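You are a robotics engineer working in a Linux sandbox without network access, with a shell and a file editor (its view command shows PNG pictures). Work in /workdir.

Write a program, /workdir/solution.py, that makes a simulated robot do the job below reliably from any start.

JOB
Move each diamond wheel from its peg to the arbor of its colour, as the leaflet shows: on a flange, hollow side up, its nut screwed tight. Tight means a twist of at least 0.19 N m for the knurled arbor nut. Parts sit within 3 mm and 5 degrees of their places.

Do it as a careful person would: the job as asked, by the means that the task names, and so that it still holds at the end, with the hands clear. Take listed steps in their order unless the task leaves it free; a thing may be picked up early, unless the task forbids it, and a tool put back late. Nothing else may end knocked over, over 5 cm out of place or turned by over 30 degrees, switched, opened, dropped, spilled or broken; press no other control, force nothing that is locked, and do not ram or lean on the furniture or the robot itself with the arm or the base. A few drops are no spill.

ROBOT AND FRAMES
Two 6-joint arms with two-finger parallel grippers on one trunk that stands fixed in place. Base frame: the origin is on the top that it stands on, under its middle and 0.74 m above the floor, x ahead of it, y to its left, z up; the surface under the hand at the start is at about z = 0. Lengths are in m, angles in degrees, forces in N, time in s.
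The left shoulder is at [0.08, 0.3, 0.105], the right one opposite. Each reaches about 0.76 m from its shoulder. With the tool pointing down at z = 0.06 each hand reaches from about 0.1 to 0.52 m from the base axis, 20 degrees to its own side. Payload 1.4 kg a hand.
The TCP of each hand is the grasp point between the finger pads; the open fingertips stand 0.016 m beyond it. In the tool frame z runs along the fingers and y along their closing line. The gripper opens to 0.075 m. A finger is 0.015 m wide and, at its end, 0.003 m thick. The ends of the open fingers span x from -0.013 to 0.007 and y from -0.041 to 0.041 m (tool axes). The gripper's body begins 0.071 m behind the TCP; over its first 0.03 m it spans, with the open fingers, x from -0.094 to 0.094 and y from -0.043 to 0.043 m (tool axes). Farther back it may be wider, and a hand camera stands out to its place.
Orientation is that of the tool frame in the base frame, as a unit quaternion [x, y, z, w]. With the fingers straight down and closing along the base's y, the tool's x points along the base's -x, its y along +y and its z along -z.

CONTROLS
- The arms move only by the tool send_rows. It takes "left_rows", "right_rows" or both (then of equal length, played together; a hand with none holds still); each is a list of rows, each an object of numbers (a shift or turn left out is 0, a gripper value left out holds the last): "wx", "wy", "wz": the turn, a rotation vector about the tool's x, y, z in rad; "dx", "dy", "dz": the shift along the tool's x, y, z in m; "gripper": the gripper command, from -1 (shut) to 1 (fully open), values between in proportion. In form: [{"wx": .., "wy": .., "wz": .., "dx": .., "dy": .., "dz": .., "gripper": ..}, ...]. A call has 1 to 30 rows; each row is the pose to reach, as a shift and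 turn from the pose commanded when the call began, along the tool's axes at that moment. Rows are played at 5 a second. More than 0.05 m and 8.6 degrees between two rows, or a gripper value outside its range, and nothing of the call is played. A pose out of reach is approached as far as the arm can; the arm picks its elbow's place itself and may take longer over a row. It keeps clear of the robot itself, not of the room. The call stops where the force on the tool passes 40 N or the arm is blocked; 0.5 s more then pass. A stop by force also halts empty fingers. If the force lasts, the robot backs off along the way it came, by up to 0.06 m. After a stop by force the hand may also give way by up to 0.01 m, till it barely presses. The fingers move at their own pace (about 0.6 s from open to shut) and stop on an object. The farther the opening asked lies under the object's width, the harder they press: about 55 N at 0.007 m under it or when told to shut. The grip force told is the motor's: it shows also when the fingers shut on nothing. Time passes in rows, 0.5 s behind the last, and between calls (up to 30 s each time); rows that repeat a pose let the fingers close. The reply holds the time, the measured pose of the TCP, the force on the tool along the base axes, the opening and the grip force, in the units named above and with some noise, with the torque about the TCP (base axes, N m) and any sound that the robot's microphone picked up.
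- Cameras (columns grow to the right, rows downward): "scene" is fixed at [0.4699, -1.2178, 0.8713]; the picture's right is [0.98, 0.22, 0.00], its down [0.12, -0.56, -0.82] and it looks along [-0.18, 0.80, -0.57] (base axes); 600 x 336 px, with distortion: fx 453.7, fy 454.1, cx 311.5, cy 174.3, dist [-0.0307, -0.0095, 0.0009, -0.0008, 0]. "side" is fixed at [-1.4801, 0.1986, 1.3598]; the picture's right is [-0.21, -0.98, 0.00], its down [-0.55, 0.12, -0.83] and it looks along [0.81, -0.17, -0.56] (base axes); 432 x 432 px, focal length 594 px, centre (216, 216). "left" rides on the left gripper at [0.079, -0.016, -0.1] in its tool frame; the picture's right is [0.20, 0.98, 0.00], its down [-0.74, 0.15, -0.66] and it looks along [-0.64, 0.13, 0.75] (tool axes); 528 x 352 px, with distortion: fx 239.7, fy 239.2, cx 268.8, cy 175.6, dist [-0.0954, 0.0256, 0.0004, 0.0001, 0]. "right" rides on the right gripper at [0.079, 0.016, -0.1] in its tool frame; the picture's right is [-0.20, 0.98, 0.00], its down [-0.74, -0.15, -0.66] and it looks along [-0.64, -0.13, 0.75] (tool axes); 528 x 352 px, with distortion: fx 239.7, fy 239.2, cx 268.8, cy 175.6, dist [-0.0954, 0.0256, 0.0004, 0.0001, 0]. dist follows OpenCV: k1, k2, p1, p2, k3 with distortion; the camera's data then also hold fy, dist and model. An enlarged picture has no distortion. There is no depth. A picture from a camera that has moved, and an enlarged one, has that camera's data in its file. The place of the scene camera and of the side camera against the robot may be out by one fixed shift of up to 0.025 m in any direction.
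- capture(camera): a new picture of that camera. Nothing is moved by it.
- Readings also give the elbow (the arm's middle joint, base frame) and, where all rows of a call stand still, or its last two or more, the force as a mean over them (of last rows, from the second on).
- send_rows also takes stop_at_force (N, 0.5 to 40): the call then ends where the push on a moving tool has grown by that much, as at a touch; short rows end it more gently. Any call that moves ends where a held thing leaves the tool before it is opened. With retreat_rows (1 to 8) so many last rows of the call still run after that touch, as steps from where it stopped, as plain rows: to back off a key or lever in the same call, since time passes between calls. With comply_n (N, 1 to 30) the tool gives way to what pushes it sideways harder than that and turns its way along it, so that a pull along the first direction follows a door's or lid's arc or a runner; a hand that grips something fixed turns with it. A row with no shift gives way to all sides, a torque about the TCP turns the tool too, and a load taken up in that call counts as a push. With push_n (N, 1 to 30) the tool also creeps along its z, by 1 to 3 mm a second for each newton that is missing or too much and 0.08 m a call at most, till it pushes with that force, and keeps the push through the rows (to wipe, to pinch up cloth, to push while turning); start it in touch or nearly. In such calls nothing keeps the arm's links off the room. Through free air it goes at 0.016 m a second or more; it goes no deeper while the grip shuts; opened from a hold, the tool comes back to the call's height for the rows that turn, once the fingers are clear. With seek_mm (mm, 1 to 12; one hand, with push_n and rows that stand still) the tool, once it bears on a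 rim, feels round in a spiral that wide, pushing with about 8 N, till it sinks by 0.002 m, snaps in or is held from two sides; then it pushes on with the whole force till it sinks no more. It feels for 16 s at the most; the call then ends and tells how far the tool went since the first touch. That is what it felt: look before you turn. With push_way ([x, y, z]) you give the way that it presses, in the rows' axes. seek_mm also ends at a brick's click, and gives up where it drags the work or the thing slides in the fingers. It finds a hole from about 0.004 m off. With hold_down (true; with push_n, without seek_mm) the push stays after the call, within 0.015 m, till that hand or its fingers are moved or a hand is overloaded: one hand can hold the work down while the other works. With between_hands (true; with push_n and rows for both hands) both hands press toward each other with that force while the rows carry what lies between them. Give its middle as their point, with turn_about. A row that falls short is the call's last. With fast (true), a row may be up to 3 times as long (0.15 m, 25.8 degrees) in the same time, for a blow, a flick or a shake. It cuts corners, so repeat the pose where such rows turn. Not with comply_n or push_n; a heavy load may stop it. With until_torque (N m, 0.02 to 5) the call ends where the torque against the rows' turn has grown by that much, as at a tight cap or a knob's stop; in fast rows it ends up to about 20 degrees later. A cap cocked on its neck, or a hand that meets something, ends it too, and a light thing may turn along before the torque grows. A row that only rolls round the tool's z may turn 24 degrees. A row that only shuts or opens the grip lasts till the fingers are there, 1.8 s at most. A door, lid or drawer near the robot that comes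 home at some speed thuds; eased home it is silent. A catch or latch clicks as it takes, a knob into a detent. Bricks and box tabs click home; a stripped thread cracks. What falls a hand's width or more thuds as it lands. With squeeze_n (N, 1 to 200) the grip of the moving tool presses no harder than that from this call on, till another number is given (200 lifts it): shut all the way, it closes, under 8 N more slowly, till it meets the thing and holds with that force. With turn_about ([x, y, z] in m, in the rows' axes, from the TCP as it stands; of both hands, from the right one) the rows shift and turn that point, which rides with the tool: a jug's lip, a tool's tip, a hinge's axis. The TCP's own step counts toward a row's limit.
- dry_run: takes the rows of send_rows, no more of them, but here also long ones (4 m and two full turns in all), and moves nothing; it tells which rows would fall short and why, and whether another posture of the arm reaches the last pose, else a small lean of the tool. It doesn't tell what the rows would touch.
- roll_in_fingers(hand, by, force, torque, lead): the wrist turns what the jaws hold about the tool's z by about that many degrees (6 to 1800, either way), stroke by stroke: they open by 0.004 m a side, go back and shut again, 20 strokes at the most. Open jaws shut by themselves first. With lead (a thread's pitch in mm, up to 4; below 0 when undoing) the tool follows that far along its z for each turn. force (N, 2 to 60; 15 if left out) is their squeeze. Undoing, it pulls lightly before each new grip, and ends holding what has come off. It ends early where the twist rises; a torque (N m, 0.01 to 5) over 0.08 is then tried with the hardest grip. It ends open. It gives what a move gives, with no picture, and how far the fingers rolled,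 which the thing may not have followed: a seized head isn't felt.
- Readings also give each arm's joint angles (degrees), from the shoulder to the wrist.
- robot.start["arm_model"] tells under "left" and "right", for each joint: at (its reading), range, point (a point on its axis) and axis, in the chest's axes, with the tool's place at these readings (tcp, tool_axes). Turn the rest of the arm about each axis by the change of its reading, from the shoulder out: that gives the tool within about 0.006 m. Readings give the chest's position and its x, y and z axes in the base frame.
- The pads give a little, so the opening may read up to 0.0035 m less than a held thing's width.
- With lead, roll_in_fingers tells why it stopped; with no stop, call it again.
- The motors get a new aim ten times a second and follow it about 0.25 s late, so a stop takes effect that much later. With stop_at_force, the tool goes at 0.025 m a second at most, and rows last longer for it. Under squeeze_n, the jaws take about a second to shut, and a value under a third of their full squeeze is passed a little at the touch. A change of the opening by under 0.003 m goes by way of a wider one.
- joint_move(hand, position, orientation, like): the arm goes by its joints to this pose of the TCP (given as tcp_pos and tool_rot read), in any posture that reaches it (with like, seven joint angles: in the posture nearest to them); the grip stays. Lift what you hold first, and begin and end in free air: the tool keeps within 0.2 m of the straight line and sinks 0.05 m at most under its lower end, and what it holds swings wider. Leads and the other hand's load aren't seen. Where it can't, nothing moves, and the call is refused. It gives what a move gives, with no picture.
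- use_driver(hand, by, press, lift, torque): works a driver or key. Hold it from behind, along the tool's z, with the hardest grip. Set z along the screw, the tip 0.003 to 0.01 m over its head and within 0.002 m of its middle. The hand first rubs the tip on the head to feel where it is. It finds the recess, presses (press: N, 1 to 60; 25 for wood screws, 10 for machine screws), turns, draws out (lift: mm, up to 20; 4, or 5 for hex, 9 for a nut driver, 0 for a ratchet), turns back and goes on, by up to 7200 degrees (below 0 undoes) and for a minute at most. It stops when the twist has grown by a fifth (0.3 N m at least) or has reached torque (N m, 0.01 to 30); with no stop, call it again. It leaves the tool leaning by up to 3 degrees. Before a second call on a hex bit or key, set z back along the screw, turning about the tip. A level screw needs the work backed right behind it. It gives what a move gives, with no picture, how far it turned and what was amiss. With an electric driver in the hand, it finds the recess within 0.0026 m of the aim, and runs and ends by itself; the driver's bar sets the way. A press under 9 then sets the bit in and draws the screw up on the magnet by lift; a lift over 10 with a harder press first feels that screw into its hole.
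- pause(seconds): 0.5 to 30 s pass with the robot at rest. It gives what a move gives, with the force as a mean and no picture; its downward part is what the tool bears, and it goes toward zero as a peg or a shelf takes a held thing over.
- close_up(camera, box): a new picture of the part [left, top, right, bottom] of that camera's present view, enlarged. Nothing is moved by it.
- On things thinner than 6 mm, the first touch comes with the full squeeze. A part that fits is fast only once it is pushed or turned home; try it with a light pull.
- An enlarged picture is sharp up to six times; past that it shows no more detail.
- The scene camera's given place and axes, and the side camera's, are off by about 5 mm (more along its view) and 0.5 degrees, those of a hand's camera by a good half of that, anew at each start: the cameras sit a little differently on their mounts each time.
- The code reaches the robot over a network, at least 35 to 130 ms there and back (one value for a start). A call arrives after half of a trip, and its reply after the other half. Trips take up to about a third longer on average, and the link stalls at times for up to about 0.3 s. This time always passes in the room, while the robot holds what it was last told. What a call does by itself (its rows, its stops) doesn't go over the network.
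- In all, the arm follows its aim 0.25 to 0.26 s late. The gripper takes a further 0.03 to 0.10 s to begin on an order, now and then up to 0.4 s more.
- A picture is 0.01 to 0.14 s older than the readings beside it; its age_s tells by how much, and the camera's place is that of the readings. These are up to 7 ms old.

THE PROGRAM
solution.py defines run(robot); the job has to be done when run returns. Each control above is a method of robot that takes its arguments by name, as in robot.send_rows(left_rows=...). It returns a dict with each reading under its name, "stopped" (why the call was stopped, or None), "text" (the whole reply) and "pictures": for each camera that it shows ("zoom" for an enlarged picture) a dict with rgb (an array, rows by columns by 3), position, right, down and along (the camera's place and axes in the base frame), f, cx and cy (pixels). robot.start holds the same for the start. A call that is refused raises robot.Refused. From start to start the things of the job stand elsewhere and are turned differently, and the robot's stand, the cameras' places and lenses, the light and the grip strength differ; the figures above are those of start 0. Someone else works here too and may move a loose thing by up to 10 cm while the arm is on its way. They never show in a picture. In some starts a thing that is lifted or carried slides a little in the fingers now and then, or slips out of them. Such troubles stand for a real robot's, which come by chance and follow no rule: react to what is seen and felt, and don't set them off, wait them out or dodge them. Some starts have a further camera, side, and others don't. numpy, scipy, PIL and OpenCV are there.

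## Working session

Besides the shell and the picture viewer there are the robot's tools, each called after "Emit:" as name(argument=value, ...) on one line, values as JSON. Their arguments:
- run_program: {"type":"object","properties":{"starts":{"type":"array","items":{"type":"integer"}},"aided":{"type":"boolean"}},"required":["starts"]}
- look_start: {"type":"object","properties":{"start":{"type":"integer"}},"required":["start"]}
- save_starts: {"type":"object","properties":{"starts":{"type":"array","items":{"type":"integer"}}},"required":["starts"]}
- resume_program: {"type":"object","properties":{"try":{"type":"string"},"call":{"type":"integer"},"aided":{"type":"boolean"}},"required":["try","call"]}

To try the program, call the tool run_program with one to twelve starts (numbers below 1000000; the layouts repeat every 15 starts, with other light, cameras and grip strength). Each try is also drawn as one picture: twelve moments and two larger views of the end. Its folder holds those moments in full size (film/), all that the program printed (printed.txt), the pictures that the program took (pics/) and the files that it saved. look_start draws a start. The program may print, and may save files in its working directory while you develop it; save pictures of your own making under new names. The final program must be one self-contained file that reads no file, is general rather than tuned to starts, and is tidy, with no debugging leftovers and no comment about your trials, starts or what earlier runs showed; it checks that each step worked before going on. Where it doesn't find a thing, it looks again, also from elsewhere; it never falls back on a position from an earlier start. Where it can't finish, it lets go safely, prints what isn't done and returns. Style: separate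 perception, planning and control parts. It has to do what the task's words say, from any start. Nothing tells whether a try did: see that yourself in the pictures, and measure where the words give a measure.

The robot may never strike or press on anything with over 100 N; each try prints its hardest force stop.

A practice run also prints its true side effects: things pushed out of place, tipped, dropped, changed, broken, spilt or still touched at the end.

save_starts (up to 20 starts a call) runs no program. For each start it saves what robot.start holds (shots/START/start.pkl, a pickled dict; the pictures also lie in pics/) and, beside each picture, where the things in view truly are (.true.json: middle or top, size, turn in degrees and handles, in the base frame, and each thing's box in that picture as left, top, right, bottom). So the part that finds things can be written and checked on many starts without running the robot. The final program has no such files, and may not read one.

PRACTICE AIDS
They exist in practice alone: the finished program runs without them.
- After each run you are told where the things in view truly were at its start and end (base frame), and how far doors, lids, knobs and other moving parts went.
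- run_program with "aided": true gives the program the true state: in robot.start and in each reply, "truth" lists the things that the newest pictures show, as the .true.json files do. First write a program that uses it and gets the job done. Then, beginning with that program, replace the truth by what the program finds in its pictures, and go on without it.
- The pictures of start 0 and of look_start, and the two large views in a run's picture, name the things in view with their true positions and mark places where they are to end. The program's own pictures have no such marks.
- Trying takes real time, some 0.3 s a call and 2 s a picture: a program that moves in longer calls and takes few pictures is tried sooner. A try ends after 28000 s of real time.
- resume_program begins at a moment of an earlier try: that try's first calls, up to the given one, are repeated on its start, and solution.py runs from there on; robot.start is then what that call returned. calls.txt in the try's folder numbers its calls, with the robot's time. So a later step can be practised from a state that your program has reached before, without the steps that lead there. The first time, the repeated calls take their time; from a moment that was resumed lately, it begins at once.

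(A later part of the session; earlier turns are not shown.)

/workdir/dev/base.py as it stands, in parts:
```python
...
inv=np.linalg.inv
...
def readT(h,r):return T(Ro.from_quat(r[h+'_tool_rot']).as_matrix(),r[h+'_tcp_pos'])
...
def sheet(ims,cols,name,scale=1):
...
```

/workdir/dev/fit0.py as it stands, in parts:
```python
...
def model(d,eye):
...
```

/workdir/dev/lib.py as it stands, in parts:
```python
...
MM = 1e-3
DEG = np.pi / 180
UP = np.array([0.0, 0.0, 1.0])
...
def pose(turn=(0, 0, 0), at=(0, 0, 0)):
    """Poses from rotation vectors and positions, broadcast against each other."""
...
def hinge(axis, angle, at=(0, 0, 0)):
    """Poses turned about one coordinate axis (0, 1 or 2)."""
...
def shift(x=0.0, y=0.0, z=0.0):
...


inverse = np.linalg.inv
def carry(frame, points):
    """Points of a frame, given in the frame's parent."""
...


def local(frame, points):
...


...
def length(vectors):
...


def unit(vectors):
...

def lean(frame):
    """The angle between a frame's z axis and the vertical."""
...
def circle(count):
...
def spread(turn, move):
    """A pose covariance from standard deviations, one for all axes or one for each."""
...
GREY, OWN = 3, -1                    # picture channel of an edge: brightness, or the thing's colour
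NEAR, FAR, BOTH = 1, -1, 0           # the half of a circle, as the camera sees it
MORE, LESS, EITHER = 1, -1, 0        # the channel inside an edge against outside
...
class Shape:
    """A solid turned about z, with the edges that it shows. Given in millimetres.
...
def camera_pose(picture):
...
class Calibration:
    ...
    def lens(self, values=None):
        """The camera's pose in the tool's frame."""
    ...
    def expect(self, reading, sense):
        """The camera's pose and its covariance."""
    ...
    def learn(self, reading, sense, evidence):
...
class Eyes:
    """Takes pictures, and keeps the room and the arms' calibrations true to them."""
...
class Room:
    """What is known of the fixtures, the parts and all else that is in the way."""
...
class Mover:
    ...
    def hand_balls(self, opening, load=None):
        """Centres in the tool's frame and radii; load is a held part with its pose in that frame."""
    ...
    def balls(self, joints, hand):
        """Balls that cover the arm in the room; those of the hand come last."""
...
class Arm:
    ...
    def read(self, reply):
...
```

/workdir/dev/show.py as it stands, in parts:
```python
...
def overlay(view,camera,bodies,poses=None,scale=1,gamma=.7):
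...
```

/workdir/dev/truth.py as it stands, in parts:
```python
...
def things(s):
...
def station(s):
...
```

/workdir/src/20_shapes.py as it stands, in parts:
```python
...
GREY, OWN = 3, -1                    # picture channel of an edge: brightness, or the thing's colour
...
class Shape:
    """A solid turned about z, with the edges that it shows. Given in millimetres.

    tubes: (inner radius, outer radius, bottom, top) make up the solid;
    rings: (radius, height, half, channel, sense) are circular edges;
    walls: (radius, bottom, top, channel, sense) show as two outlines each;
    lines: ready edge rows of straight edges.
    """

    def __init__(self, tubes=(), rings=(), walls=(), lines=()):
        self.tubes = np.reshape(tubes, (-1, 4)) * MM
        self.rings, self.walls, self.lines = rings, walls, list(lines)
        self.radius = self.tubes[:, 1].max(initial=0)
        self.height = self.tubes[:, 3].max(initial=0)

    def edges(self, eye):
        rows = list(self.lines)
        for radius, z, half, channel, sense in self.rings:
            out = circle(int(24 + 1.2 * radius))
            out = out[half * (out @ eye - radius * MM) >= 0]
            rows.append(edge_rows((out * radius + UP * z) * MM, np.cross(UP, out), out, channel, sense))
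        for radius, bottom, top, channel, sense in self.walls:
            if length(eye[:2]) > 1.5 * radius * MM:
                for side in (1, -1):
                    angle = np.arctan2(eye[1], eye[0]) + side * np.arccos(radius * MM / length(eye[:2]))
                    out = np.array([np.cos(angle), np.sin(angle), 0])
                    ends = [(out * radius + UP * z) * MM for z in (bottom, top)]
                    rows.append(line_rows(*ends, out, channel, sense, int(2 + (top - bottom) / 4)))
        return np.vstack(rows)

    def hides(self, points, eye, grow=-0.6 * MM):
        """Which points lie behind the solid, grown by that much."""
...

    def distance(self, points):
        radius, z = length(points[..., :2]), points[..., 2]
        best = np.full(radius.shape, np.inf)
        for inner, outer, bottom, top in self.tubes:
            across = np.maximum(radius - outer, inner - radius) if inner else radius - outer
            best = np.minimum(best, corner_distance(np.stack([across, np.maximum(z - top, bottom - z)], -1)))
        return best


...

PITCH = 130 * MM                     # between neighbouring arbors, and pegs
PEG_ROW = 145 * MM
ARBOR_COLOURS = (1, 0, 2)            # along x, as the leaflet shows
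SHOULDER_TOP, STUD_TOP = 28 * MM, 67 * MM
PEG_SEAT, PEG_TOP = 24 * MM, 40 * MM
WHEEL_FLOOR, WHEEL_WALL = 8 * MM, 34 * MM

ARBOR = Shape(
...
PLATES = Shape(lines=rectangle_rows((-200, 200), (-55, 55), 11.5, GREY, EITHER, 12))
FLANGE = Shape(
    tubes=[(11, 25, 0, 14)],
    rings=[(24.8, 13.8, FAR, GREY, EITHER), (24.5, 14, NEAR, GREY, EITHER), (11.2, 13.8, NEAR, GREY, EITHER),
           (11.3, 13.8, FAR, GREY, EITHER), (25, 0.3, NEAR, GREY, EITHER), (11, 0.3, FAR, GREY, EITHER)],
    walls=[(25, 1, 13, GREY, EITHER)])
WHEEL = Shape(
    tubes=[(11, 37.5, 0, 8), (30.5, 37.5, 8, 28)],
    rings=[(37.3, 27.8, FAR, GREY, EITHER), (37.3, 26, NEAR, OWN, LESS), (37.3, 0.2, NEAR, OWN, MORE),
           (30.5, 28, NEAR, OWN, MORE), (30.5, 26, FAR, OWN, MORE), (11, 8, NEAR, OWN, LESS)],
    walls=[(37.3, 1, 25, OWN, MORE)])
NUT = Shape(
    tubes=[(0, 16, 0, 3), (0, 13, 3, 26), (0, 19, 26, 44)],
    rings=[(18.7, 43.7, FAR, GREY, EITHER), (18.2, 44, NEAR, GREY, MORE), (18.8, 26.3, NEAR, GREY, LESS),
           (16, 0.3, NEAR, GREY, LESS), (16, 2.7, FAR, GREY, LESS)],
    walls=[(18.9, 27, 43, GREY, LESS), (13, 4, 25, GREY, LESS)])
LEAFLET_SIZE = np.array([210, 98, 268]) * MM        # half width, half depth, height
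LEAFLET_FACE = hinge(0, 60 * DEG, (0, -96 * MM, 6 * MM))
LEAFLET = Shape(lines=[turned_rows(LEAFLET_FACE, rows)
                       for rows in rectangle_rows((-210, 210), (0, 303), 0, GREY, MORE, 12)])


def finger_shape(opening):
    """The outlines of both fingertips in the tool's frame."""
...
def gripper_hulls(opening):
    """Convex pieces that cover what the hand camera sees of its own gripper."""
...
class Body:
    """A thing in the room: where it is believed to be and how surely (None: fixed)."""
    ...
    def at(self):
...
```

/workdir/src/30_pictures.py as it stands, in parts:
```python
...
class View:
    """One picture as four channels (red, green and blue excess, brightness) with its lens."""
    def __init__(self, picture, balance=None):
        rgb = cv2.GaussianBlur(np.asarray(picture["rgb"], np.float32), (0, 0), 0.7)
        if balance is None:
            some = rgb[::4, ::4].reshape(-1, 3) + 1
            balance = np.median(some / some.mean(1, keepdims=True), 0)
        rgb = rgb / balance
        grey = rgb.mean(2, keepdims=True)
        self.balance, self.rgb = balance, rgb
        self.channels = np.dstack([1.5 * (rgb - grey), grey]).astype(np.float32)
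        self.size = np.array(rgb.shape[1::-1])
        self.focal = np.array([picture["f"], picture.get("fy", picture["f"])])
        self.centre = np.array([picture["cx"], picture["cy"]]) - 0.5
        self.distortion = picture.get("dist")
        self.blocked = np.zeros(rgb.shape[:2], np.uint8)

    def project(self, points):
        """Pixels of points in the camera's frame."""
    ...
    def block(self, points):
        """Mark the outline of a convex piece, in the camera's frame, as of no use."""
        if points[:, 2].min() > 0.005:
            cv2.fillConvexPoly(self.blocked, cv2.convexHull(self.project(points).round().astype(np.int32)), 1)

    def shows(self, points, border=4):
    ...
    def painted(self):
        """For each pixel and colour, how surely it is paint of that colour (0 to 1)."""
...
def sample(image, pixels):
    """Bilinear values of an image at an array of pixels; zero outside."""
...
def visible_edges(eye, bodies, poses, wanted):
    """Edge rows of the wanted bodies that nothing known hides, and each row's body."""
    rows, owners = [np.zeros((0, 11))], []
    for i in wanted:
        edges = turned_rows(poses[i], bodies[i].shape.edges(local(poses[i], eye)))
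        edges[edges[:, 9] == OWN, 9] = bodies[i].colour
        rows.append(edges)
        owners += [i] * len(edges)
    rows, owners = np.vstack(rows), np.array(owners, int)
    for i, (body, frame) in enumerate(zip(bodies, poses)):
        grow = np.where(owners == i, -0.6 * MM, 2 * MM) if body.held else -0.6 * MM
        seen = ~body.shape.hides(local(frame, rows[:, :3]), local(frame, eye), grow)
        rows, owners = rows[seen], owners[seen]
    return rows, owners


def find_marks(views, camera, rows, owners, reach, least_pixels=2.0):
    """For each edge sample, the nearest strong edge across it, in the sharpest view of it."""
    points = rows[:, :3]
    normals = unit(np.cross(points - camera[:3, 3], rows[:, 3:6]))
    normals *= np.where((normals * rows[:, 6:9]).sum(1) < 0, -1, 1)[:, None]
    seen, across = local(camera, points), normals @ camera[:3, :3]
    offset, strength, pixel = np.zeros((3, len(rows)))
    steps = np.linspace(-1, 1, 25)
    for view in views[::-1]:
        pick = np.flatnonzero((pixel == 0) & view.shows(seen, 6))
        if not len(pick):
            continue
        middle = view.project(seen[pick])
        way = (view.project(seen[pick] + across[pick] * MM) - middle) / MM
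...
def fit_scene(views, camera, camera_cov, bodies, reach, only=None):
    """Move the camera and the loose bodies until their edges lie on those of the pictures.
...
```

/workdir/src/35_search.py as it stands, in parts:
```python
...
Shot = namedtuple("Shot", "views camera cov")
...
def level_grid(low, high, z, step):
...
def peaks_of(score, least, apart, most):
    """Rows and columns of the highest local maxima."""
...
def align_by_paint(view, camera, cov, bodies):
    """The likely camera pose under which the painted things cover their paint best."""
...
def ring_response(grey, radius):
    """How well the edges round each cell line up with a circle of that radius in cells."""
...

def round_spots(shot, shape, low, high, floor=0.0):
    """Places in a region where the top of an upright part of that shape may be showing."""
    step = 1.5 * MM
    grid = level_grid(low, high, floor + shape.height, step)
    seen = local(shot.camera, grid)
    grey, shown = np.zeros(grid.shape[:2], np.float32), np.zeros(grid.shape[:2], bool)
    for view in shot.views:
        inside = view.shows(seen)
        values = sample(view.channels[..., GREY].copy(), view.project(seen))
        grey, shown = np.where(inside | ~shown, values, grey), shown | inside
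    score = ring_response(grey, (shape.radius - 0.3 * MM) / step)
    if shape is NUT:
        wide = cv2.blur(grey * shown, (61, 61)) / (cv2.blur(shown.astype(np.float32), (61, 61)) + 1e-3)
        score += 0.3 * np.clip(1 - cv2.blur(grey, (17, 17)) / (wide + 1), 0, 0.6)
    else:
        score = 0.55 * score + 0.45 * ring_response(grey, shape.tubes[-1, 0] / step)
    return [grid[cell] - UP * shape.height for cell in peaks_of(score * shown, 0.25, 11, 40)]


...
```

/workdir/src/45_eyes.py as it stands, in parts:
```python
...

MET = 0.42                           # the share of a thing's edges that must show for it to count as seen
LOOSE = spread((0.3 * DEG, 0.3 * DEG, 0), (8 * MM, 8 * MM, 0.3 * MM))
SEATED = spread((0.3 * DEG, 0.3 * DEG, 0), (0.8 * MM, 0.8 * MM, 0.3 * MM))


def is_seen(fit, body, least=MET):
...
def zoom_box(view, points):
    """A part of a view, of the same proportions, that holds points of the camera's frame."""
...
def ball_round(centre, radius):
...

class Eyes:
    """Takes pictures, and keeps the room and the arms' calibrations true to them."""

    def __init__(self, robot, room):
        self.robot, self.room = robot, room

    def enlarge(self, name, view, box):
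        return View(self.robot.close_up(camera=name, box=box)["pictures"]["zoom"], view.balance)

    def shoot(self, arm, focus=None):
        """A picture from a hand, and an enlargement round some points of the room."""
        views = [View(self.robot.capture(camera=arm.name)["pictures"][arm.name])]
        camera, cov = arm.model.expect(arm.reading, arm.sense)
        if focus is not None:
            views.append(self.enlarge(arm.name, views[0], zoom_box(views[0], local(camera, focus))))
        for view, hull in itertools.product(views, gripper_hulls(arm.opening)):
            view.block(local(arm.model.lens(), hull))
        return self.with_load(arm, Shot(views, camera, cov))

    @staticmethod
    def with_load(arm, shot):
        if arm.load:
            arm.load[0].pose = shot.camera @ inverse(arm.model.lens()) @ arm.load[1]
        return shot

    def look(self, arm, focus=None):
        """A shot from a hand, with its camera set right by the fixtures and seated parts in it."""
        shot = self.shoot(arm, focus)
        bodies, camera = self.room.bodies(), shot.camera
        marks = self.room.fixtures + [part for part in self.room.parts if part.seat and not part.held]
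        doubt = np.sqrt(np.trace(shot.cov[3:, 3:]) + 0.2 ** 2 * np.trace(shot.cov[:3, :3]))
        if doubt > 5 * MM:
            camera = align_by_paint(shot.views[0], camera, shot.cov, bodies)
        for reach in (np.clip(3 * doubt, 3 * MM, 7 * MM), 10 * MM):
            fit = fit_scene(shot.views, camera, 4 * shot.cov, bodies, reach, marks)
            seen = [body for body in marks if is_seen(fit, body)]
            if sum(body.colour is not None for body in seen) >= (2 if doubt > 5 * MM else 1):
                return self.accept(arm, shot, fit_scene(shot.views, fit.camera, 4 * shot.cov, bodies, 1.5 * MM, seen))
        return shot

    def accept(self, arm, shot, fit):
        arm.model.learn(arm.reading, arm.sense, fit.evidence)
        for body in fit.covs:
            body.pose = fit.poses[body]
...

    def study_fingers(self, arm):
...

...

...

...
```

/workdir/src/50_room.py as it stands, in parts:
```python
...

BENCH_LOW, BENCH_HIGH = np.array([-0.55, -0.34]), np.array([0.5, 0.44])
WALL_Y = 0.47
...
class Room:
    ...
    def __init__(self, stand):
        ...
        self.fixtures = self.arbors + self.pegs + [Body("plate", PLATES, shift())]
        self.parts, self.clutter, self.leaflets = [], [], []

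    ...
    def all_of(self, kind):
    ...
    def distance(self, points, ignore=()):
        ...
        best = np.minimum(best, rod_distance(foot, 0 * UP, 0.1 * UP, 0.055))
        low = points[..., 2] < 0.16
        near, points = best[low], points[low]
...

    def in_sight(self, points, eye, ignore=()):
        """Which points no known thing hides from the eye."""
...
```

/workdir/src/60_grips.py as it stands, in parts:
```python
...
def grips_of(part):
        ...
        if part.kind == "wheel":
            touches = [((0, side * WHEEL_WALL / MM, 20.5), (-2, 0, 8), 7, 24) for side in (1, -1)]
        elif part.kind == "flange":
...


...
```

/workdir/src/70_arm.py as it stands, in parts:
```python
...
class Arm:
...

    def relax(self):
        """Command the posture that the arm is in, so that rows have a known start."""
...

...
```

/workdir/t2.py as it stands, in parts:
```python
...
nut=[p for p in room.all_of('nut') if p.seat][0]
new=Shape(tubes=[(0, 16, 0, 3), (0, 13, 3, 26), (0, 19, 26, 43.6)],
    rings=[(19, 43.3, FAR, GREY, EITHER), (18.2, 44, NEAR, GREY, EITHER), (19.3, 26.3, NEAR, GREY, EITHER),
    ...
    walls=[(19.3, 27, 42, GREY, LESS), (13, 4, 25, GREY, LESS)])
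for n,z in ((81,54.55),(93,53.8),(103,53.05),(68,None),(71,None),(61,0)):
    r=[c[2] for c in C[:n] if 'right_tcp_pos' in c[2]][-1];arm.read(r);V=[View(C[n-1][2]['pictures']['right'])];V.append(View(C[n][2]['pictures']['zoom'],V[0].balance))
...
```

View /workdir/v/a.png

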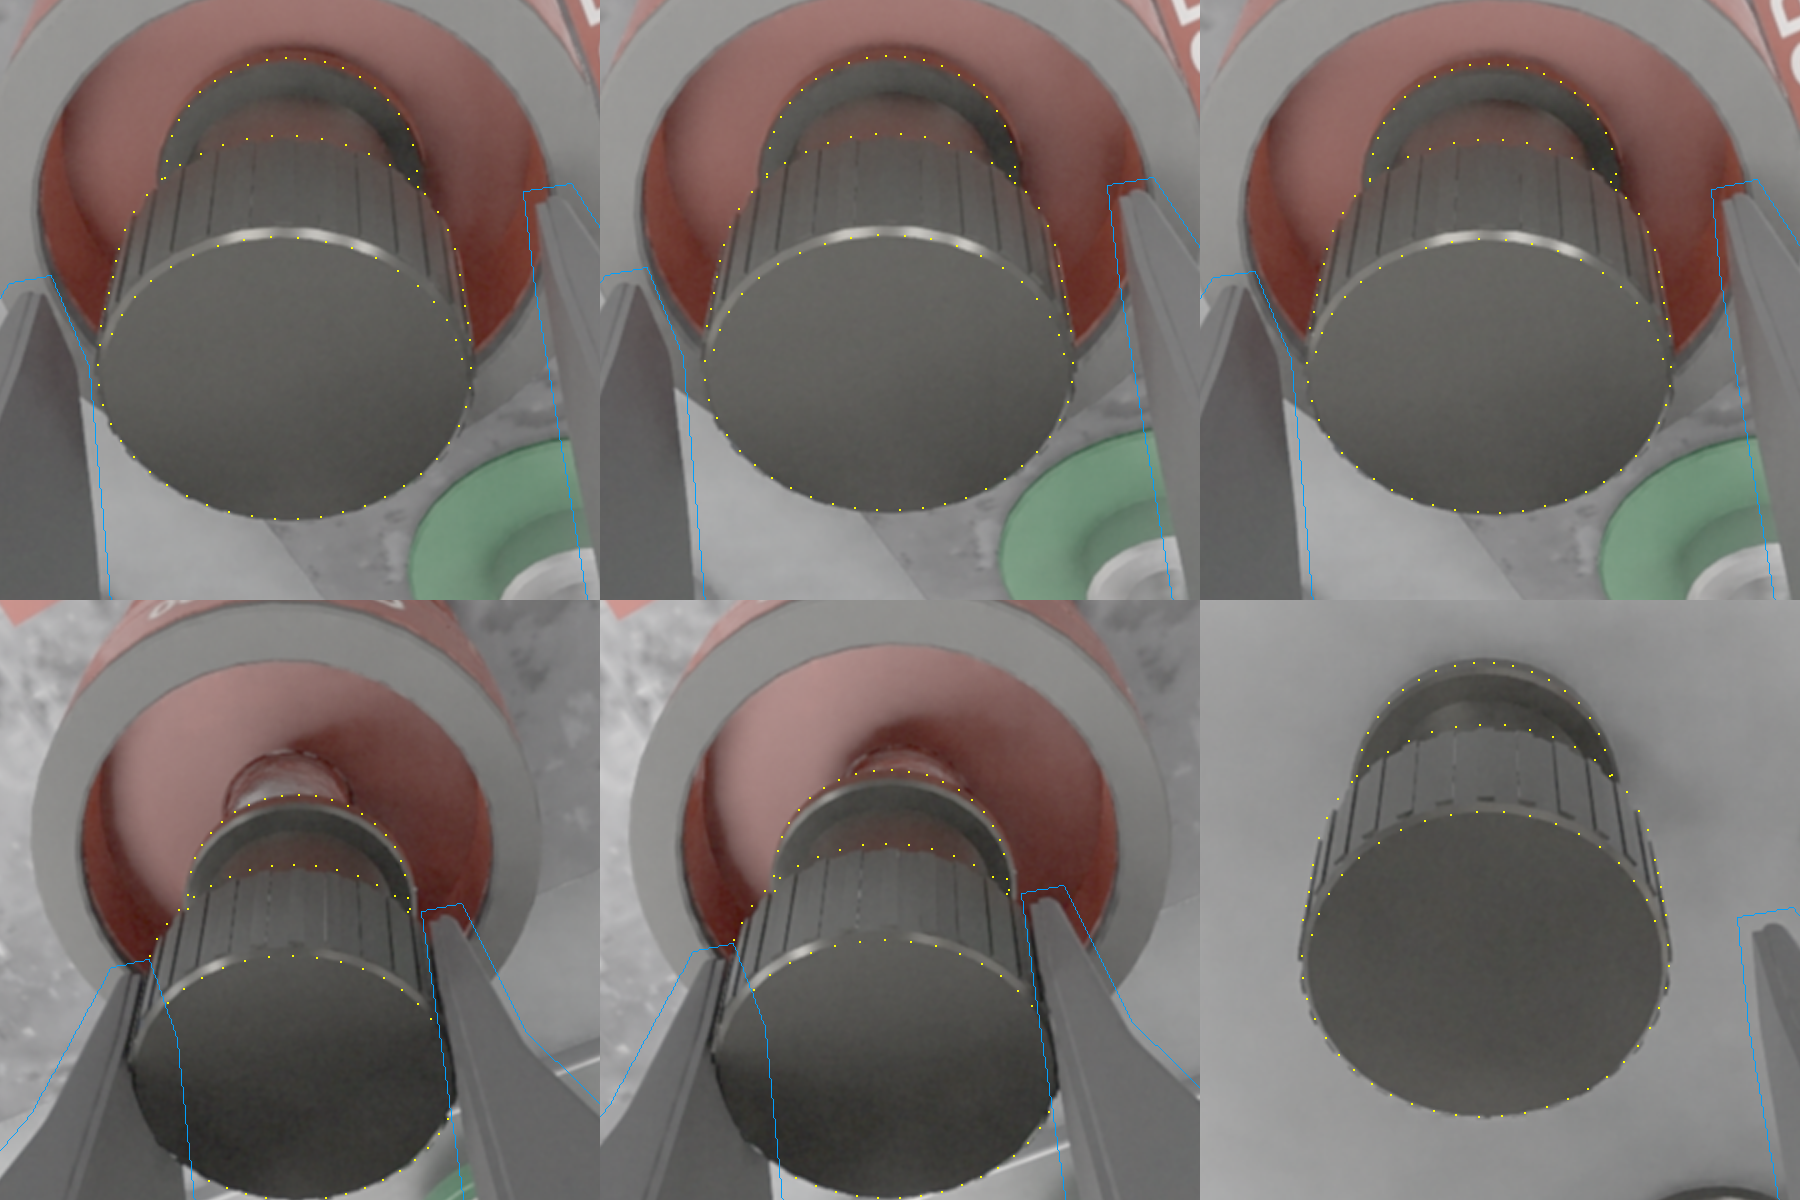

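```bash
cd /workdir; python - <<'EOF'
s=open('t2.py').read();a=s.index('new=Shape');b=s.index('for n,z in')
s=s[:a]+'''new=Shape(tubes=[(0, 17, 0, 3), (0, 13, 3, 26), (0, 19, 26, 43.6)],
    rings=[(19.1, 43.3, FAR, GREY, EITHER), (18.2, 44, NEAR, GREY, LESS), (19, 43.2, NEAR, GREY, MORE), (19.2, 27, NEAR, GREY, EITHER),
           (16.7, 3, BOTH, GREY, LESS)],
    walls=[(19.1, 27, 42, GREY, LESS), (13, 4, 25, GREY, LESS)])
'''+s[b:]
open('t2.py','w').write(s)
EOF
python t2.py
```

```text
81 free [ 0.2 -0.6  0.   0.7 -0.2  0.7] 0.69 [ 0.5 -0.3 77.2] | 0.07(27/27) -0.01(15/19) -0.16(19/19) -0.03(15/20) 0.23(18/24) -0.54(9/10) - 
93 free [-0.  -0.6  0.   0.7 -0.2  0.7] 0.68 [ 0.5 -0.1 76.5] | 0.17(26/26) -0.02(17/20) -0.23(19/20) -0.10(12/20) 0.29(21/24) -0.55(9/10) - 
103 free [ 0.  -0.6 -0.   0.8 -0.2  0.8] 0.66 [ 0.5 -0.2 75.8] | 0.17(26/26) 0.02(19/20) -0.22(20/20) -0.12(13/20) 0.32(21/24) -0.52(8/10) - 
68 free [ 1.6 -0.3 -0.   1.1  3.3 -2.4] 0.74 [-0.3  3.7 93.3] | 0.02(15/15) 0.13(11/14) -0.11(10/13) -0.13(16/16) -0.08(24/24) - - 
71 free [ 1.6 -0.3  0.   1.1  3.2 -2.6] 0.79 [ 1.7  2.3 90.5] | 0.04(15/15) 0.14(12/14) -0.08(10/13) -0.20(17/17) -0.28(24/24) - - 
61 free [-0.2  1.2  0.  -1.4 -1.4  1.4] 0.8 [209.7 -98.1  23.4] | -0.06(26/26) -0.01(19/19) -0.13(18/20) -0.22(19/19) 0.27(22/22) 0.19(10/10) - 
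```

```bash
cd /workdir; cat > t2.py <<'EOF'
import sys;sys.path.insert(0,'dev')
from truth import *
from show import *
for s in range(15):
    S=station(s);print(s,[(t['name'][:9],(local(S,t['centre'])*1000).round().astype(int).tolist()[:2]) for t in things(s) if 'wheel' not in t['name'] and local(S,t['centre'])[0]<.56].__repr__().replace('knurled a','N').replace('backing f','F').replace("'",'').replace(' ',''))
V=pickle.load(open('dev/V1.pkl','rb'));print(type(V),len(V));v=V[0];print({k:type(x) for k,x in v.items()} if isinstance(v,dict) else [type(x) for x in v])
EOF
python t2.py
```

```text
0 [(F,[-294,271]),(F,[-121,-119]),(F,[-242,-33]),(N,[276,-74]),(N,[22,-136]),(N,[267,129]),(clampdis,[440,29])]
1 [(F,[-310,-35]),(F,[-258,303]),(F,[-342,128]),(N,[158,72]),(N,[270,120]),(N,[83,-123]),(clampdis,[440,30])]
2 [(F,[-112,-173]),(F,[-301,-35]),(F,[-407,3]),(N,[209,-163]),(N,[18,-182]),(N,[301,81]),(clampdis,[440,30])]
3 [(F,[-263,301]),(F,[-258,-7]),(F,[-349,264]),(N,[-46,-109]),(N,[301,140]),(N,[180,-197]),(clampdis,[440,29])]
4 [(F,[-25,-90]),(F,[-317,117]),(F,[-236,76]),(N,[249,132]),(N,[296,71]),(N,[279,223]),(clampdis,[440,29])]
5 [(F,[-213,-112]),(F,[-397,10]),(F,[-243,273]),(N,[25,-173]),(N,[247,22]),(N,[317,74]),(clampdis,[440,30])]
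6 [(F,[-305,200]),(F,[-247,72]),(F,[-86,-159]),(N,[308,58]),(N,[136,-227]),(N,[331,156])]
7 [(F,[-256,-25]),(F,[-331,66]),(F,[-248,194]),(N,[348,194]),(N,[144,-137]),(N,[243,96]),(clampdis,[440,30])]
8 [(F,[-257,74]),(F,[-237,-105]),(F,[-315,168]),(N,[244,-134]),(N,[233,79]),(N,[269,250]),(clampdis,[440,29])]
9 [(F,[-250,-148]),(F,[11,80]),(F,[-262,-50]),(N,[338,254]),(N,[204,-138]),(N,[105,-81])]
10 [(F,[-264,-21]),(F,[-342,185]),(F,[-151,-87]),(N,[16,-119]),(N,[314,121]),(N,[296,-33]),(clampdis,[440,29])]
11 [(F,[-238,37]),(F,[-376,54]),(F,[-66,-120]),(N,[318,169]),(N,[276,21]),(N,[227,-78]),(clampdis,[440,30])]
12 [(F,[-254,35]),(F,[-172,-220]),(F,[-293,282]),(N,[215,87]),(N,[291,247]),(N,[-27,73])]
13 [(F,[-284,6]),(F,[-26,-140]),(F,[-258,141]),(N,[211,-97]),(N,[269,-27]),(N,[291,115]),(clampdis,[440,30])]
14 [(F,[-99,-131]),(F,[-337,142]),(F,[-288,232]),(N,[124,-187]),(N,[250,109]),(N,[80,-102]),(clampdis,[439,30])]
<class 'tuple'> 2
[<class 'dict'>, <class 'dict'>, <class 'dict'>, <class 'dict'>, <class 'dict'>, <class 'dict'>, <class 'dict'>, <class 'dict'>, <class 'dict'>, <class 'dict'>, <class 'dict'>, <class 'dict'>, <class 'dict'>, <class 'dict'>, <class 'dict'>, <class 'dict'>, <class 'dict'>, <class 'dict'>, <class 'dict'>, <class 'dict'>, <class 'dict'>, <class 'dict'>, <class 'dict'>, <class 'dict'>, <class 'dict'>, <class 'dict'>, <class 'dict'>, <class 'dict'>, <class 'dict'>, <class 'dict'>, <class 'dict'>, <class 'dict'>, <class 'dict'>, <class 'dict'>, <class 'dict'>, <class 'dict'>, <class 'dict'>, <class 'dict'>, <class 'dict'>, <class 'dict'>, <class 'dict'>, <class 'dict'>, <class 'dict'>, <class 'dict'>, <class 'dict'>, <class 'dict'>, <class 'dict'>, <class 'dict'>, <class 'dict'>, <class 'dict'>, <class 'dict'>, <class 'dict'>, <class 'dict'>,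 <class 'dict'>, <class 'dict'>, <class 'dict'>, <class 'dict'>, <class 'dict'>, <class 'dict'>, <class 'dict'>, <class 'dict'>, <class 'dict'>, <class 'dict'>, <class 'dict'>, <class 'dict'>, <class 'dict'>, <class 'dict'>, <class 'dict'>, <class 'dict'>, <class 'dict'>, <class 'dict'>, <class 'dict'>, <class 'dict'>, <class 'dict'>, <class 'dict'>, <class 'dict'>, <class 'dict'>, <class 'dict'>, <class 'dict'>, <class 'dict'>, <class 'dict'>, <class 'dict'>, <class 'dict'>, <class 'dict'>, <class 'dict'>, <class 'dict'>, <class 'dict'>, <class 'dict'>, <class 'dict'>, <class 'dict'>, <class 'dict'>, <class 'dict'>, <class 'dict'>, <class 'dict'>, <class 'dict'>, <class 'dict'>, <class 'dict'>, <class 'dict'>, <class 'dict'>, <class 'dict'>]
```

```bash
cd /workdir; python - <<'EOF'
p='src/20_shapes.py';s=open(p).read()
s=s.replace('''    rings: (radius, height, half, channel, sense) are circular edges;
''','''    rings: (radius, height, half, channel, sense) are circular edges seen from above them;
    under: the same for those seen from below;
''')
s=s.replace("def __init__(self, tubes=(), rings=(), walls=(), lines=()):","def __init__(self, tubes=(), rings=(), under=(), walls=(), lines=()):")
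s=s.replace("self.rings, self.walls, self.lines = rings, walls, list(lines)","self.rings, self.under, self.walls, self.lines = rings, under, walls, list(lines)")
s=s.replace('''        for radius, z, half, channel, sense in self.rings:
''','''        rings = [r for r in self.rings if eye[2] > r[1] * MM] + [r for r in self.under if eye[2] < r[1] * MM]
        for radius, z, half, channel, sense in rings:
''')
a=s.index('FLANGE = Shape');b=s.index('LEAFLET_SIZE =')
s=s[:a]+'''FLANGE = Shape(
    tubes=[(11, 25, 0, 14)],
    rings=[(24.8, 13.8, FAR, GREY, EITHER), (24.5, 14, NEAR, GREY, EITHER), (11.25, 13.8, BOTH, GREY, EITHER),
           (25, 0.3, NEAR, GREY, EITHER), (11, 0.3, FAR, GREY, EITHER)],
    walls=[(25, 1, 13, GREY, EITHER)])
WHEEL = Shape(
    tubes=[(11, 37.5, 0, 8), (30.5, 37.5, 8, 28)],
    rings=[(37.3, 27.8, FAR, GREY, EITHER), (37.3, 26, NEAR, OWN, LESS), (37.3, 0.2, NEAR, OWN, MORE),
           (30.5, 28, NEAR, OWN, MORE), (30.5, 26, FAR, OWN, MORE), (11, 8, NEAR, OWN, LESS)],
    under=[(37.3, 0.2, FAR, OWN, MORE), (37.3, 26, NEAR, OWN, MORE), (11, 0, BOTH, GREY, EITHER)],
    walls=[(37.3, 1, 25, OWN, MORE)])
NUT = Shape(
    tubes=[(0, 17, 0, 3), (0, 13, 3, 26), (0, 19, 26, 44)],
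    rings=[(19.2, 43.3, FAR, GREY, EITHER), (18.2, 44, NEAR, GREY, LESS), (18.9, 43.3, NEAR, GREY, MORE),
           (19.1, 27, NEAR, GREY, EITHER), (16.8, 3, BOTH, GREY, LESS)],
    under=[(19, 43.5, NEAR, GREY, LESS), (19, 26.5, FAR, GREY, LESS), (16.8, 0.2, FAR, GREY, EITHER),
           (11, 0, BOTH, GREY, EITHER)],
    walls=[(19.1, 27, 42, GREY, LESS), (13, 4, 25, GREY, LESS)])
SHAPES = {"flange": FLANGE, "wheel": WHEEL, "nut": NUT}                   # in the leaflet's order
SEATS = {"flange": 28 * MM, "wheel": 42 * MM, "nut": 50 * MM}             # their heights on an arbor
'''+s[b:]
s=s.replace("SHOULDER_TOP, STUD_TOP = 28 * MM, 67 * MM","THREAD_TOP, THREAD_LEAD, STUD_TOP = 55 * MM, 1.5 * MM, 67 * MM").replace("PEG_SEAT, PEG_TOP = 24 * MM, 40 * MM","PEG_SEAT = 24 * MM").replace("WHEEL_FLOOR, WHEEL_WALL = 8 * MM, 34 * MM\n","")
open(p,'w').write(s)

p='src/30_pictures.py';s=open(p).read()
s=s.replace("self.blocked = np.zeros(rgb.shape[:2], np.uint8)","self.blocked, self.blockers = np.zeros(rgb.shape[:2], np.uint8), []")
s=s.replace('''        if points[:, 2].min() > 0.005:
''','''        if points[:, 2].min() > 0.005:
            self.blockers.append(points)
''')
s=s.replace('''    for i, (body, frame) in enumerate(zip(bodies, poses)):
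        grow = np.where(owners == i, -0.6 * MM, 2 * MM) if body.held else -0.6 * MM
        seen = ~body.shape.hides(local(frame, rows[:, :3]), local(frame, eye), grow)
        rows, owners = rows[seen], owners[seen]
    return rows, owners
''','''    rays, seen = unit(rows[:, :3] - eye), np.ones(len(rows), bool)
    for i, (body, frame) in enumerate(zip(bodies, poses)):
        middle = carry(frame, UP * body.shape.height / 2) - eye
        near = middle @ middle - (rays @ middle) ** 2 < body.shape.radius ** 2 + (0.6 * body.shape.height) ** 2
        if near.any():
            grow = np.where(owners[near] == i, -0.6 * MM, 2 * MM) if body.held else -0.6 * MM
            seen[near] &= ~body.shape.hides(local(frame, rows[near, :3]), local(frame, eye), grow)
    return rows[seen], owners[seen]


def edge_normals(eye, rows):
    """The direction across each edge as the eye sees it, pointing out of its body."""
    normals = unit(np.cross(rows[:, :3] - eye, rows[:, 3:6]))
    return normals * np.where((normals * rows[:, 6:9]).sum(1) < 0, -1, 1)[:, None]
''')
s=s.replace('''    points = rows[:, :3]
    normals = unit(np.cross(points - camera[:3, 3], rows[:, 3:6]))
    normals *= np.where((normals * rows[:, 6:9]).sum(1) < 0, -1, 1)[:, None]
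''','''    points, normals = rows[:, :3], edge_normals(camera[:3, 3], rows)
''')
open(p,'w').write(s)

p='src/35_search.py';s=open(p).read()
a=s.index('def round_spots')
s=s[:a]+'''def likely_spots(shot, part):
    """Points on the bench where the middle of such a part may be showing, likeliest first."""
    step, view = 2 * MM, shot.views[0]
    height = part.shape.height if part.kind == "flange" else part.shape.height / 2
    grid = level_grid(BENCH_LOW, BENCH_HIGH, height, step)
    seen = local(shot.camera, grid)
    shown = view.shows(seen, 2) & (length(seen) < 3.5 * shot.camera[2, 3])
    grey = sample(view.channels[..., GREY].copy(), np.clip(view.project(seen), 0, view.size - 1))

    def mean(values, cells):
        total, count = (cv2.blur(np.float32(a), (cells, cells)) for a in (values * shown, shown))
        return total / (count + 0.02)

    if part.kind == "flange":
        score = 0.55 * ring_response(grey, 24.7 * MM / step) + 0.45 * ring_response(grey, 11 * MM / step)
    elif part.kind == "nut":
        dark = np.clip(1 - mean(grey, 15) / (mean(grey, 61) + 1), 0, 1) * (mean(1, 15) > 0.95)
        score = dark - mean(sample(view.painted(), view.project(seen)).max(2), 15) / 2
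    else:
        score = mean(sample(view.painted(), view.project(seen))[..., part.colour], 33)
    return [grid[cell] + UP * (part.shape.height / 2 - height) for cell in peaks_of(score * shown, 0.18, 17, 30)]


def resting_poses(part):
    """The turns in which a part may come to rest, each with its middle's height."""
    turns = [(shift(), part.shape.height / 2)]
    if part.kind != "flange":
        turns.append((hinge(0, np.pi), part.shape.height / 2))
    tipped, height = (88 * DEG, part.shape.radius) if part.kind == "nut" else (18 * DEG, part.shape.height / 2 + 8 * MM)
    return turns + [(hinge(2, heading * DEG) @ hinge(0, tipped), height) for heading in range(0, 360, 24)]


def slide_match(shot, part, frames, span):
    """Slide each pose over the level to where the part's edges show most; best first."""
    view, eye = shot.views[-1], shot.camera[:3, 3]
    slides = level_grid((-span, -span), (span + MM, span + MM), 0, 2.5 * MM).reshape(-1, 1, 3)
    found = []
    for frame in frames:
        rows, _ = visible_edges(eye, [part], [frame], [0])
        sides = [local(shot.camera, rows[:, :3] + slides + s * edge_normals(eye, rows)) for s in (-1.8 * MM, 1.8 * MM)]
        inner, outer = (sample(view.channels, view.project(side))[:, range(len(rows)), rows[:, 9].astype(int)]
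                        for side in sides)
        rise = np.where(rows[:, 10] == EITHER, abs(inner - outer), (inner - outer) * rows[:, 10])
        score = (np.tanh(rise / 15) * view.shows(sides[0]) * view.shows(sides[1])).sum(1) / (len(rows) + 10)
        found.append((score.max(), shift(*slides[score.argmax(), 0]) @ frame))
    return [frame for _, frame in sorted(found, key=lambda match: -match[0])]
'''
open(p,'w').write(s)

p='src/50_room.py';s=open(p).read()
a=s.index('BENCH_LOW');b=s.index('POLE =')
s=s[:a]+'''# Boxes (middle, half size): the arbor plate, the feed rack, and the neighbouring workplace.
BLOCKS = np.array([[(0, 0, 0), (0.2, 0.055, 0.012)], [(0, PEG_ROW, 0), (0.2, 0.04, 0.008)],
                   [(0.44, 0.03, 0), (0.06, 0.06, 0.027)], [(0.9, 0.1, 0), (0.4, 0.17, 0.095)],
                   [(0.9, 0.36, 0), (0.39, 0.14, 0.28)]])
'''+s[b:]
s=s.replace("self.parts, self.clutter, self.leaflets = [], [], []","self.parts, self.missing, self.leaflets = [], [], []")
a=s.index('        low = points[..., 2] < 0.16');b=s.index('    def in_sight')
s=s[:a]+'''        low = points[..., 2] < 0.15
        nearest, points = best[low], points[low]
        for body in self.arbors + self.pegs + self.parts:
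            near = (abs(points[:, :2] - body.at[:2]) < 0.1).all(1)
            if near.any() and not body.held and body not in ignore:
                nearest[near] = np.minimum(nearest[near], body.shape.distance(local(body.pose, points[near])))
        best[low] = nearest
        return best

    @staticmethod
    def ground(point):
        """The height of the bench, or of the plate on it, under a point."""
        return max([0] + [half[2] for middle, half in BLOCKS[:2] if (abs(point - middle) < half)[:2].all()])

'''+s[b:]
s=s.replace('''    def distance(self''','''    def on(self, arbor, kind):
        return next((part for part in self.all_of(kind) if part.seat is arbor), None)

    def post_in(self, part):
        """The arbor or peg that goes through a part's bore."""
        return next((post for post in self.arbors + self.pegs if length((part.at - post.at)[:2]) < 5 * MM), None)

    def place(self, part, frame):
        """Note where a part was seen, and whether it sits there as it should."""
        part.pose, part.held, part.seat = frame, False, None
        if part in self.missing:
            self.missing.remove(part)
            self.parts.append(part)
        post, level = self.post_in(part), lean(frame) < 4 * DEG
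        above = part.at[2] - (PEG_SEAT if post in self.pegs else SEATS[part.kind])
        if post and level and -2.5 * MM < above < (8 if part.kind == "nut" else 2.5) * MM:
            if post in self.pegs or (part.colour in (None, post.colour) and not self.on(post, part.kind)):
                part.seat = post
        part.cov = SEATED if part.seat else LOOSE if level else ASKEW

    def lose(self, part):
        part.held, part.seat = False, None
        self.parts.remove(part)
        self.missing.append(part)

    def distance(self''',1)
open(p,'w').write(s)

p='src/20_shapes.py';s=open(p).read()
s=s.replace("PITCH = 130 * MM","BENCH_LOW, BENCH_HIGH, WALL_Y = np.array([-0.56, -0.35]), np.array([0.5, 0.45]), 0.47\nPITCH = 130 * MM")
open(p,'w').write(s)

p='src/45_eyes.py';s=open(p).read()
s=s.replace('''SEATED = spread((0.3 * DEG, 0.3 * DEG, 0), (0.8 * MM, 0.8 * MM, 0.3 * MM))
''','''SEATED = spread((0.3 * DEG, 0.3 * DEG, 0), (0.8 * MM, 0.8 * MM, 0.3 * MM))
ASKEW = spread(8 * DEG, 5 * MM)
''').replace("MET = 0.42                           # the share of a thing's edges that must show for it to count as seen","MET, SURE = 0.42, 0.52               # shares of its edges that must show: of an expected thing, and of a new one")
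a=s.index('class Eyes');
s=s[:a]+'''class Eyes:
    """Takes pictures, and keeps the room and the arms' calibrations true to them."""

    def __init__(self, robot, room, arms):
        self.robot, self.room, self.arms = robot, room, arms

    def enlarge(self, name, shot, points):
        """The shot with an enlargement round some points of the room."""
        whole = shot.views[0]
        box = zoom_box(whole, local(shot.camera, points))
        view = View(self.robot.close_up(camera=name, box=box)["pictures"]["zoom"], whole.balance)
        for blocker in whole.blockers:
            view.block(blocker)
        return shot._replace(views=[whole, view])

    def capture(self, name, camera, cov):
        view = View(self.robot.capture(camera=name)["pictures"][name])
        for arm in self.arms:
            centres, radii = arm.balls()
            for centre, radius in list(zip(centres, radii))[:6 if arm.name == name else None]:
                view.block(local(camera, ball_round(centre, radius)))
        return Shot([view], camera, cov)

    def look(self, arm, focus=None):
        """A shot from a hand, with its camera set right by the fixtures and seated parts in it."""
        shot = self.capture(arm.name, *arm.model.expect(arm.reading, arm.sense))
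        for hull in gripper_hulls(arm.opening):
            shot.views[0].block(local(arm.model.lens(), hull))
        if focus is not None:
            shot = self.enlarge(arm.name, shot, focus)
        arm.model.latest = np.eye(4)
        arm.track_load()
        bodies = self.room.bodies()
        marks = self.room.fixtures + [part for part in self.room.parts if part.seat and part.kind != "nut"]
        doubt = np.sqrt(np.trace(shot.cov[3:, 3:]) + 0.2 ** 2 * np.trace(shot.cov[:3, :3]))
        unsure = doubt > 5 * MM
        camera = align_by_paint(shot.views[0], shot.camera, shot.cov, bodies) if unsure and not arm.load else shot.camera
        for reach in (np.clip(3 * doubt, 3 * MM, 7 * MM), 10 * MM):
            fit = fit_scene(shot.views, camera, 4 * shot.cov, bodies, reach, marks)
            seen = [body for body in marks if is_seen(fit, body)]
            if sum(body.colour is not None for body in seen) > unsure:
                fit = fit_scene(shot.views, fit.camera, 4 * shot.cov, bodies, 1.5 * MM, seen)
                arm.model.learn(arm.reading, arm.sense, fit.evidence)
                arm.track_load()
                return Shot(shot.views, fit.camera, fit.camera_cov)
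        return shot

    def study_fingers(self, arm):
        """Learn from the fingertips' outlines how the camera sits on the gripper."""
        whole = View(self.robot.capture(camera=arm.name)["pictures"][arm.name])
        shot = Shot([whole], *arm.model.expect(None, None))
        shot = self.enlarge(arm.name, shot, ball_round(0 * UP, arm.opening / 2 + 0.02))
        fingers = Body("fingers", finger_shape(arm.opening), shift())
        fit = fit_scene(shot.views, shot.camera, shot.cov + spread(0, MM), [fingers], 6 * MM)
        if is_seen(fit, fingers, 0.65):
            arm.model.learn(None, None, fit.evidence)
        return is_seen(fit, fingers, 0.65)

    def best_fit(self, shot, part, guesses, cov, reach=4 * MM):
        """The support and pose of the best fit of one part, from guesses at its pose."""
        trial = Body(part.kind, part.shape, None, part.colour, cov)
        trial.held = part.held
        bodies = [body for body in self.room.bodies() if body is not part] + [trial]
        best = 0, part.pose
        for trial.pose in guesses:
            fit = fit_scene(shot.views, shot.camera, spread(0, 0), bodies, reach, [trial])
            best = max(best, (fit.support[trial] * min(fit.count[trial] / 40, 1), fit.poses[trial]), key=lambda b: b[0])
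            if best[0] > 0.65:
                break
        return best

    def measure(self, arm, part):
        """Look closely at a part where it is believed to lie. Tells whether it is there."""
        shot = self.look(arm, ball_round(part.middle, part.shape.radius + 0.022))
        sway = np.sqrt(np.diag(shot.cov[3:, 3:] + 0.15 ** 2 * shot.cov[:3, :3]))
        guesses = [part.pose] + slide_match(shot, part, [part.pose], 20 * MM)
        support, found = self.best_fit(shot, part, guesses, part.cov + spread(0, sway))
        if support >= MET:
            self.room.place(part, found)
        else:
            self.room.lose(part)
        return support >= MET

    def measure_load(self, arm, focus=()):
        """See how the held part sits in the fingers. Tells whether it was seen."""
        part, hold = arm.load
        arm.track_load()
        shot = self.look(arm, np.vstack([ball_round(part.middle, part.shape.radius + 0.012), *focus]))
        tool = shot.camera @ inverse(arm.model.lens())
        axes = np.kron(np.eye(2), tool[:3, :3])
        cov = axes @ spread(np.array((1.5, 3, 1.5)) * DEG, np.array((5, 1.5, 5)) * MM) @ axes.T
        slips = [shift()] + [hinge(1, turn * DEG, (x * MM, 0, z * MM)) for turn in (0, 15, -15)
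                             for x, z in ((0, 6), (7, 2), (-7, 2), (0, -4), (0, 12))]
        support, found = self.best_fit(shot, part, [tool @ slip @ hold for slip in slips], cov, 5 * MM)
        if support >= MET:
            part.pose, arm.load = found, (part, inverse(tool) @ found)
        return support >= MET

    def identify(self, shot, part, spot):
        """The support and pose of a part that shows at a spot, whichever way it lies."""
        eye, frames = shot.camera[:3, 3], []
        for turn, height in resting_poses(part):
            middle = eye + (spot - eye) * (eye[2] - height - self.room.ground(spot)) / (eye[2] - spot[2])
            frames.append(shift(*middle) @ turn @ shift(z=-part.shape.height / 2))
        level = self.best_fit(shot, part, slide_match(shot, part, frames[:1], 20 * MM), spread(0, (5 * MM, 5 * MM, 0)))
        if level[0] > 0.65:
            return level
        askew = self.best_fit(shot, part, slide_match(shot, part, frames[1:], 15 * MM)[:3], ASKEW)
        return askew if askew[0] > level[0] + 0.15 else level

    def search(self, name, shot):
        """Look for the missing parts in a shot: on the arbors and pegs, then wherever one may show."""
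        room, spots = self.room, {}
        for part in list(room.missing):
            seats = [shift(z=THREAD_TOP if part.kind == "nut" else SEATS[part.kind]) @ arbor.pose
                     for arbor in room.arbors if not room.on(arbor, part.kind)]
            seats += [shift(z=PEG_SEAT) @ peg.pose for peg in room.pegs if not room.on(peg, "wheel")]
            seats = [seat for seat in seats if part.pose is not None and length((seat[:3, 3] - part.at)[:2]) < 0.04]
            support, found = self.best_fit(shot, part, seats, SEATED)
            if (part.kind, part.colour) not in spots:
                likely = np.reshape(likely_spots(shot, part), (-1, 3))
                free = (room.distance(likely + 8 * MM * UP) > 2 * MM) & room.in_sight(likely + 8 * MM * UP, shot.camera[:3, 3])
                spots[part.kind, part.colour] = list(likely[free][:4])
            while support < SURE and spots[part.kind, part.colour]:
                spot = spots[part.kind, part.colour].pop(0)
                if all(length((spot - other.middle)[:2]) > 0.03 for other in room.parts):
                    close = self.enlarge(name, shot, ball_round(spot, part.shape.radius + 0.025))
                    support, found = self.identify(close, part, spot)
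                    support *= room.distance(carry(found, [UP * part.shape.height / 2]))[0] > 3 * MM
            if support >= SURE:
                room.place(part, found)
'''
open(p,'w').write(s)

p='src/70_arm.py';s=open(p).read()
s=s.replace('''    def relax(self):''','''    def balls(self):
        return self.mover.balls(self.joints, self.mover.hand_balls(self.opening))

    def track_load(self):
        if self.load:
            self.load[0].pose = self.tool @ self.load[1]

    def relax(self):''')
open(p,'w').write(s)
EOF
sed -i 's/WHEEL_WALL \/ MM/34/' src/60_grips.py; ./build.sh
cat > t2.py <<'EOF'
import sys;sys.path.insert(0,'dev')
from truth import *
from show import *
import time
V=pickle.load(open('dev/V1.pkl','rb'))[0];print({k:(type(x).__name__ if not np.isscalar(x) else x) for k,x in V[0].items()},{k:x for k,x in V[-1].items() if np.isscalar(x)})
EOF
python t2.py
```

```text
{'p': 'dict', 'C': 'ndarray', 'mask': 'ndarray', 'S': 'ndarray', 'r': 'dict', 'q': 'ndarray', 'run': '005_start13', 'n': 800, 'err': np.float64(0.16126621514558084), 'in': np.float64(0.9225)} {'run': '005_start10', 'n': 529, 'err': np.float64(0.14384269714354112), 'in': np.float64(0.9546313799621928)}
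```

```bash
cd /workdir; cat >> dev/show.py <<'EOF'
def true_room(N,loose=True):
    import truth as TR
    S=TR.station(N);room=Room(inverse(S));tr=TR.things(N)
    room.leaflets=[inverse(S)@hinge(2,t['yaw']*DEG,t['centre'][:2]+[0]) for t in tr if 'magazine leaflet' in t['name']]
    for peg,c in zip(room.pegs,(2,1,0)):
        w=Body('wheel',WHEEL,shift(z=PEG_SEAT)@peg.pose,c,SEATED);w.seat=peg;room.parts.append(w)
    for t in tr:
        for k,sh in(('flange',FLANGE),('nut',NUT)):
            if loose and k in t['name']:room.parts.append(Body(k,sh,shift(*local(S,t['centre'])[:2]),None,LOOSE))
    return room
EOF
cat > t2.py <<'EOF'
import sys;sys.path.insert(0,'dev')
from truth import *
from show import *
import time
V=pickle.load(open('dev/V1.pkl','rb'))[0];res={k:([],[],[]) for k in('flange','nut')};ims=[];t0=time.time()
for v in V[::5]:
    N=int(v['run'][9:]);room=true_room(N,False);full=true_room(N);cam=shift(y=PEG_ROW)@v['C'];view=View(v['p']);r=v['r']
    for h in gripper_hulls(.075):view.block(local(inv(readT('right',r))@camera_pose(v['p']),h))
    shot=Shot([view],cam,spread(0,0));eyes=Eyes(None,room,[]);im=overlay(view,cam,room.bodies())
    for kind in res:
        part=Body(kind,SHAPES[kind],None);L=np.reshape(likely_spots(shot,part),(-1,3));L=L[(room.distance(L+.008*UP)>.002)&room.in_sight(L+.008*UP,cam[:3,3])][:4]
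        for s in L:
            hit=min(length(p.middle-s) for p in full.all_of(kind));sup,f=eyes.identify(shot,part,s);res[kind][int(hit>.025)].append((round(sup,2).__float__(),int(hit*1000),int(min(length(p.at-f[:3,3]) for p in full.all_of(kind))*1000) if f is not None else -1)[:3 if hit<.025 else 1])
            u=view.project(local(cam,s)).astype(int);cv2.circle(im,tuple(u),6,(255,0,0) if kind=='nut' else (0,255,0),2)
        res[kind][2].extend(int(1000*length(p.middle-cam[:3,3])) for p in full.all_of(kind) if view.shows(local(cam,ball_round(p.middle,.025))).all() and room.in_sight(p.middle[None],cam[:3,3])[0] and length(L-p.middle).min(initial=1)>.025)
    ims.append(im)
for k in res:print(k,*[str(x).replace(' ','') for x in res[k]],sep='\n')
print(time.time()-t0);sheet(ims[::2][:9],3,'v/a.png')
EOF
python t2.py
```

```text
flange
[(0.7,0,0),(0.68,1,0),(0.75,2,0),(0.78,1,0),(0.62,0,0),(0.77,2,0),(0.7,1,0),(0.86,0,0),(0.58,1,0),(0.79,0,0),(0.73,1,0),(0.81,1,0),(0.85,2,0),(0.79,1,1),(0.82,0,0),(0.9,3,0),(0.86,0,0),(0.76,0,0),(0.81,1,0),(0.77,2,0),(0.8,1,0),(0.78,1,0)]
[(0.4,),(0.25,),(0.28,),(0.58,),(0.05,),(0.43,),(0.27,),(0.56,),(0.31,),(0.68,),(0.32,),(0.33,),(0.27,),(0.55,),(0.4,),(0.27,),(0.3,),(0.4,),(0.62,),(0.24,),(0.2,),(0.33,),(0.2,),(0.23,),(0.28,),(0.43,),(0.42,),(0.38,),(0.57,),(0.61,),(0.59,),(0.27,),(0.31,),(0.25,),(0.39,),(0.31,),(0.27,),(0.3,),(0.48,),(0.36,),(0.58,),(0.29,),(0.64,),(0.5,),(0.31,),(0.26,),(0.29,),(0.32,),(0.47,),(0.33,),(0.37,),(0.33,),(0.28,),(0.66,),(0.55,),(0.57,),(0.47,),(0.32,)]
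[]
nut
[(0.68,15,0),(0.64,20,0),(0.64,2,0),(0.69,1,0),(0.61,15,1),(0.65,24,0),(0.65,3,0),(0.43,7,7),(0.61,8,0),(0.69,16,1),(0.65,24,0),(0.65,5,0),(0.6,22,31),(0.6,24,1),(0.61,4,1),(0.61,12,0),(0.73,11,0),(0.6,14,1),(0.68,21,1),(0.64,9,1)]
[(0.57,),(0.29,),(0.31,),(0.4,),(0.3,),(0.69,),(0.29,),(0.53,),(0.48,),(0.44,),(0.89,),(0.56,),(0.41,),(0.58,),(0.52,),(0.56,),(0.92,),(0.71,),(0.35,),(0.54,),(0.57,),(0.34,),(0.42,),(0.28,),(0.38,),(0.46,),(0.45,),(0.37,),(0.24,),(0.38,),(0.37,),(0.24,),(0.38,),(0.54,),(0.57,),(0.7,),(0.26,),(0.25,),(0.3,),(0.24,),(0.29,),(0.41,),(0.81,),(0.78,),(0.46,),(0.46,),(0.43,),(0.21,),(0.32,),(0.63,),(0.27,),(0.81,),(0.33,),(0.86,),(0.86,),(0.59,),(0.43,),(0.55,),(0.57,),(0.48,)]
[]
43.30510354042053
```

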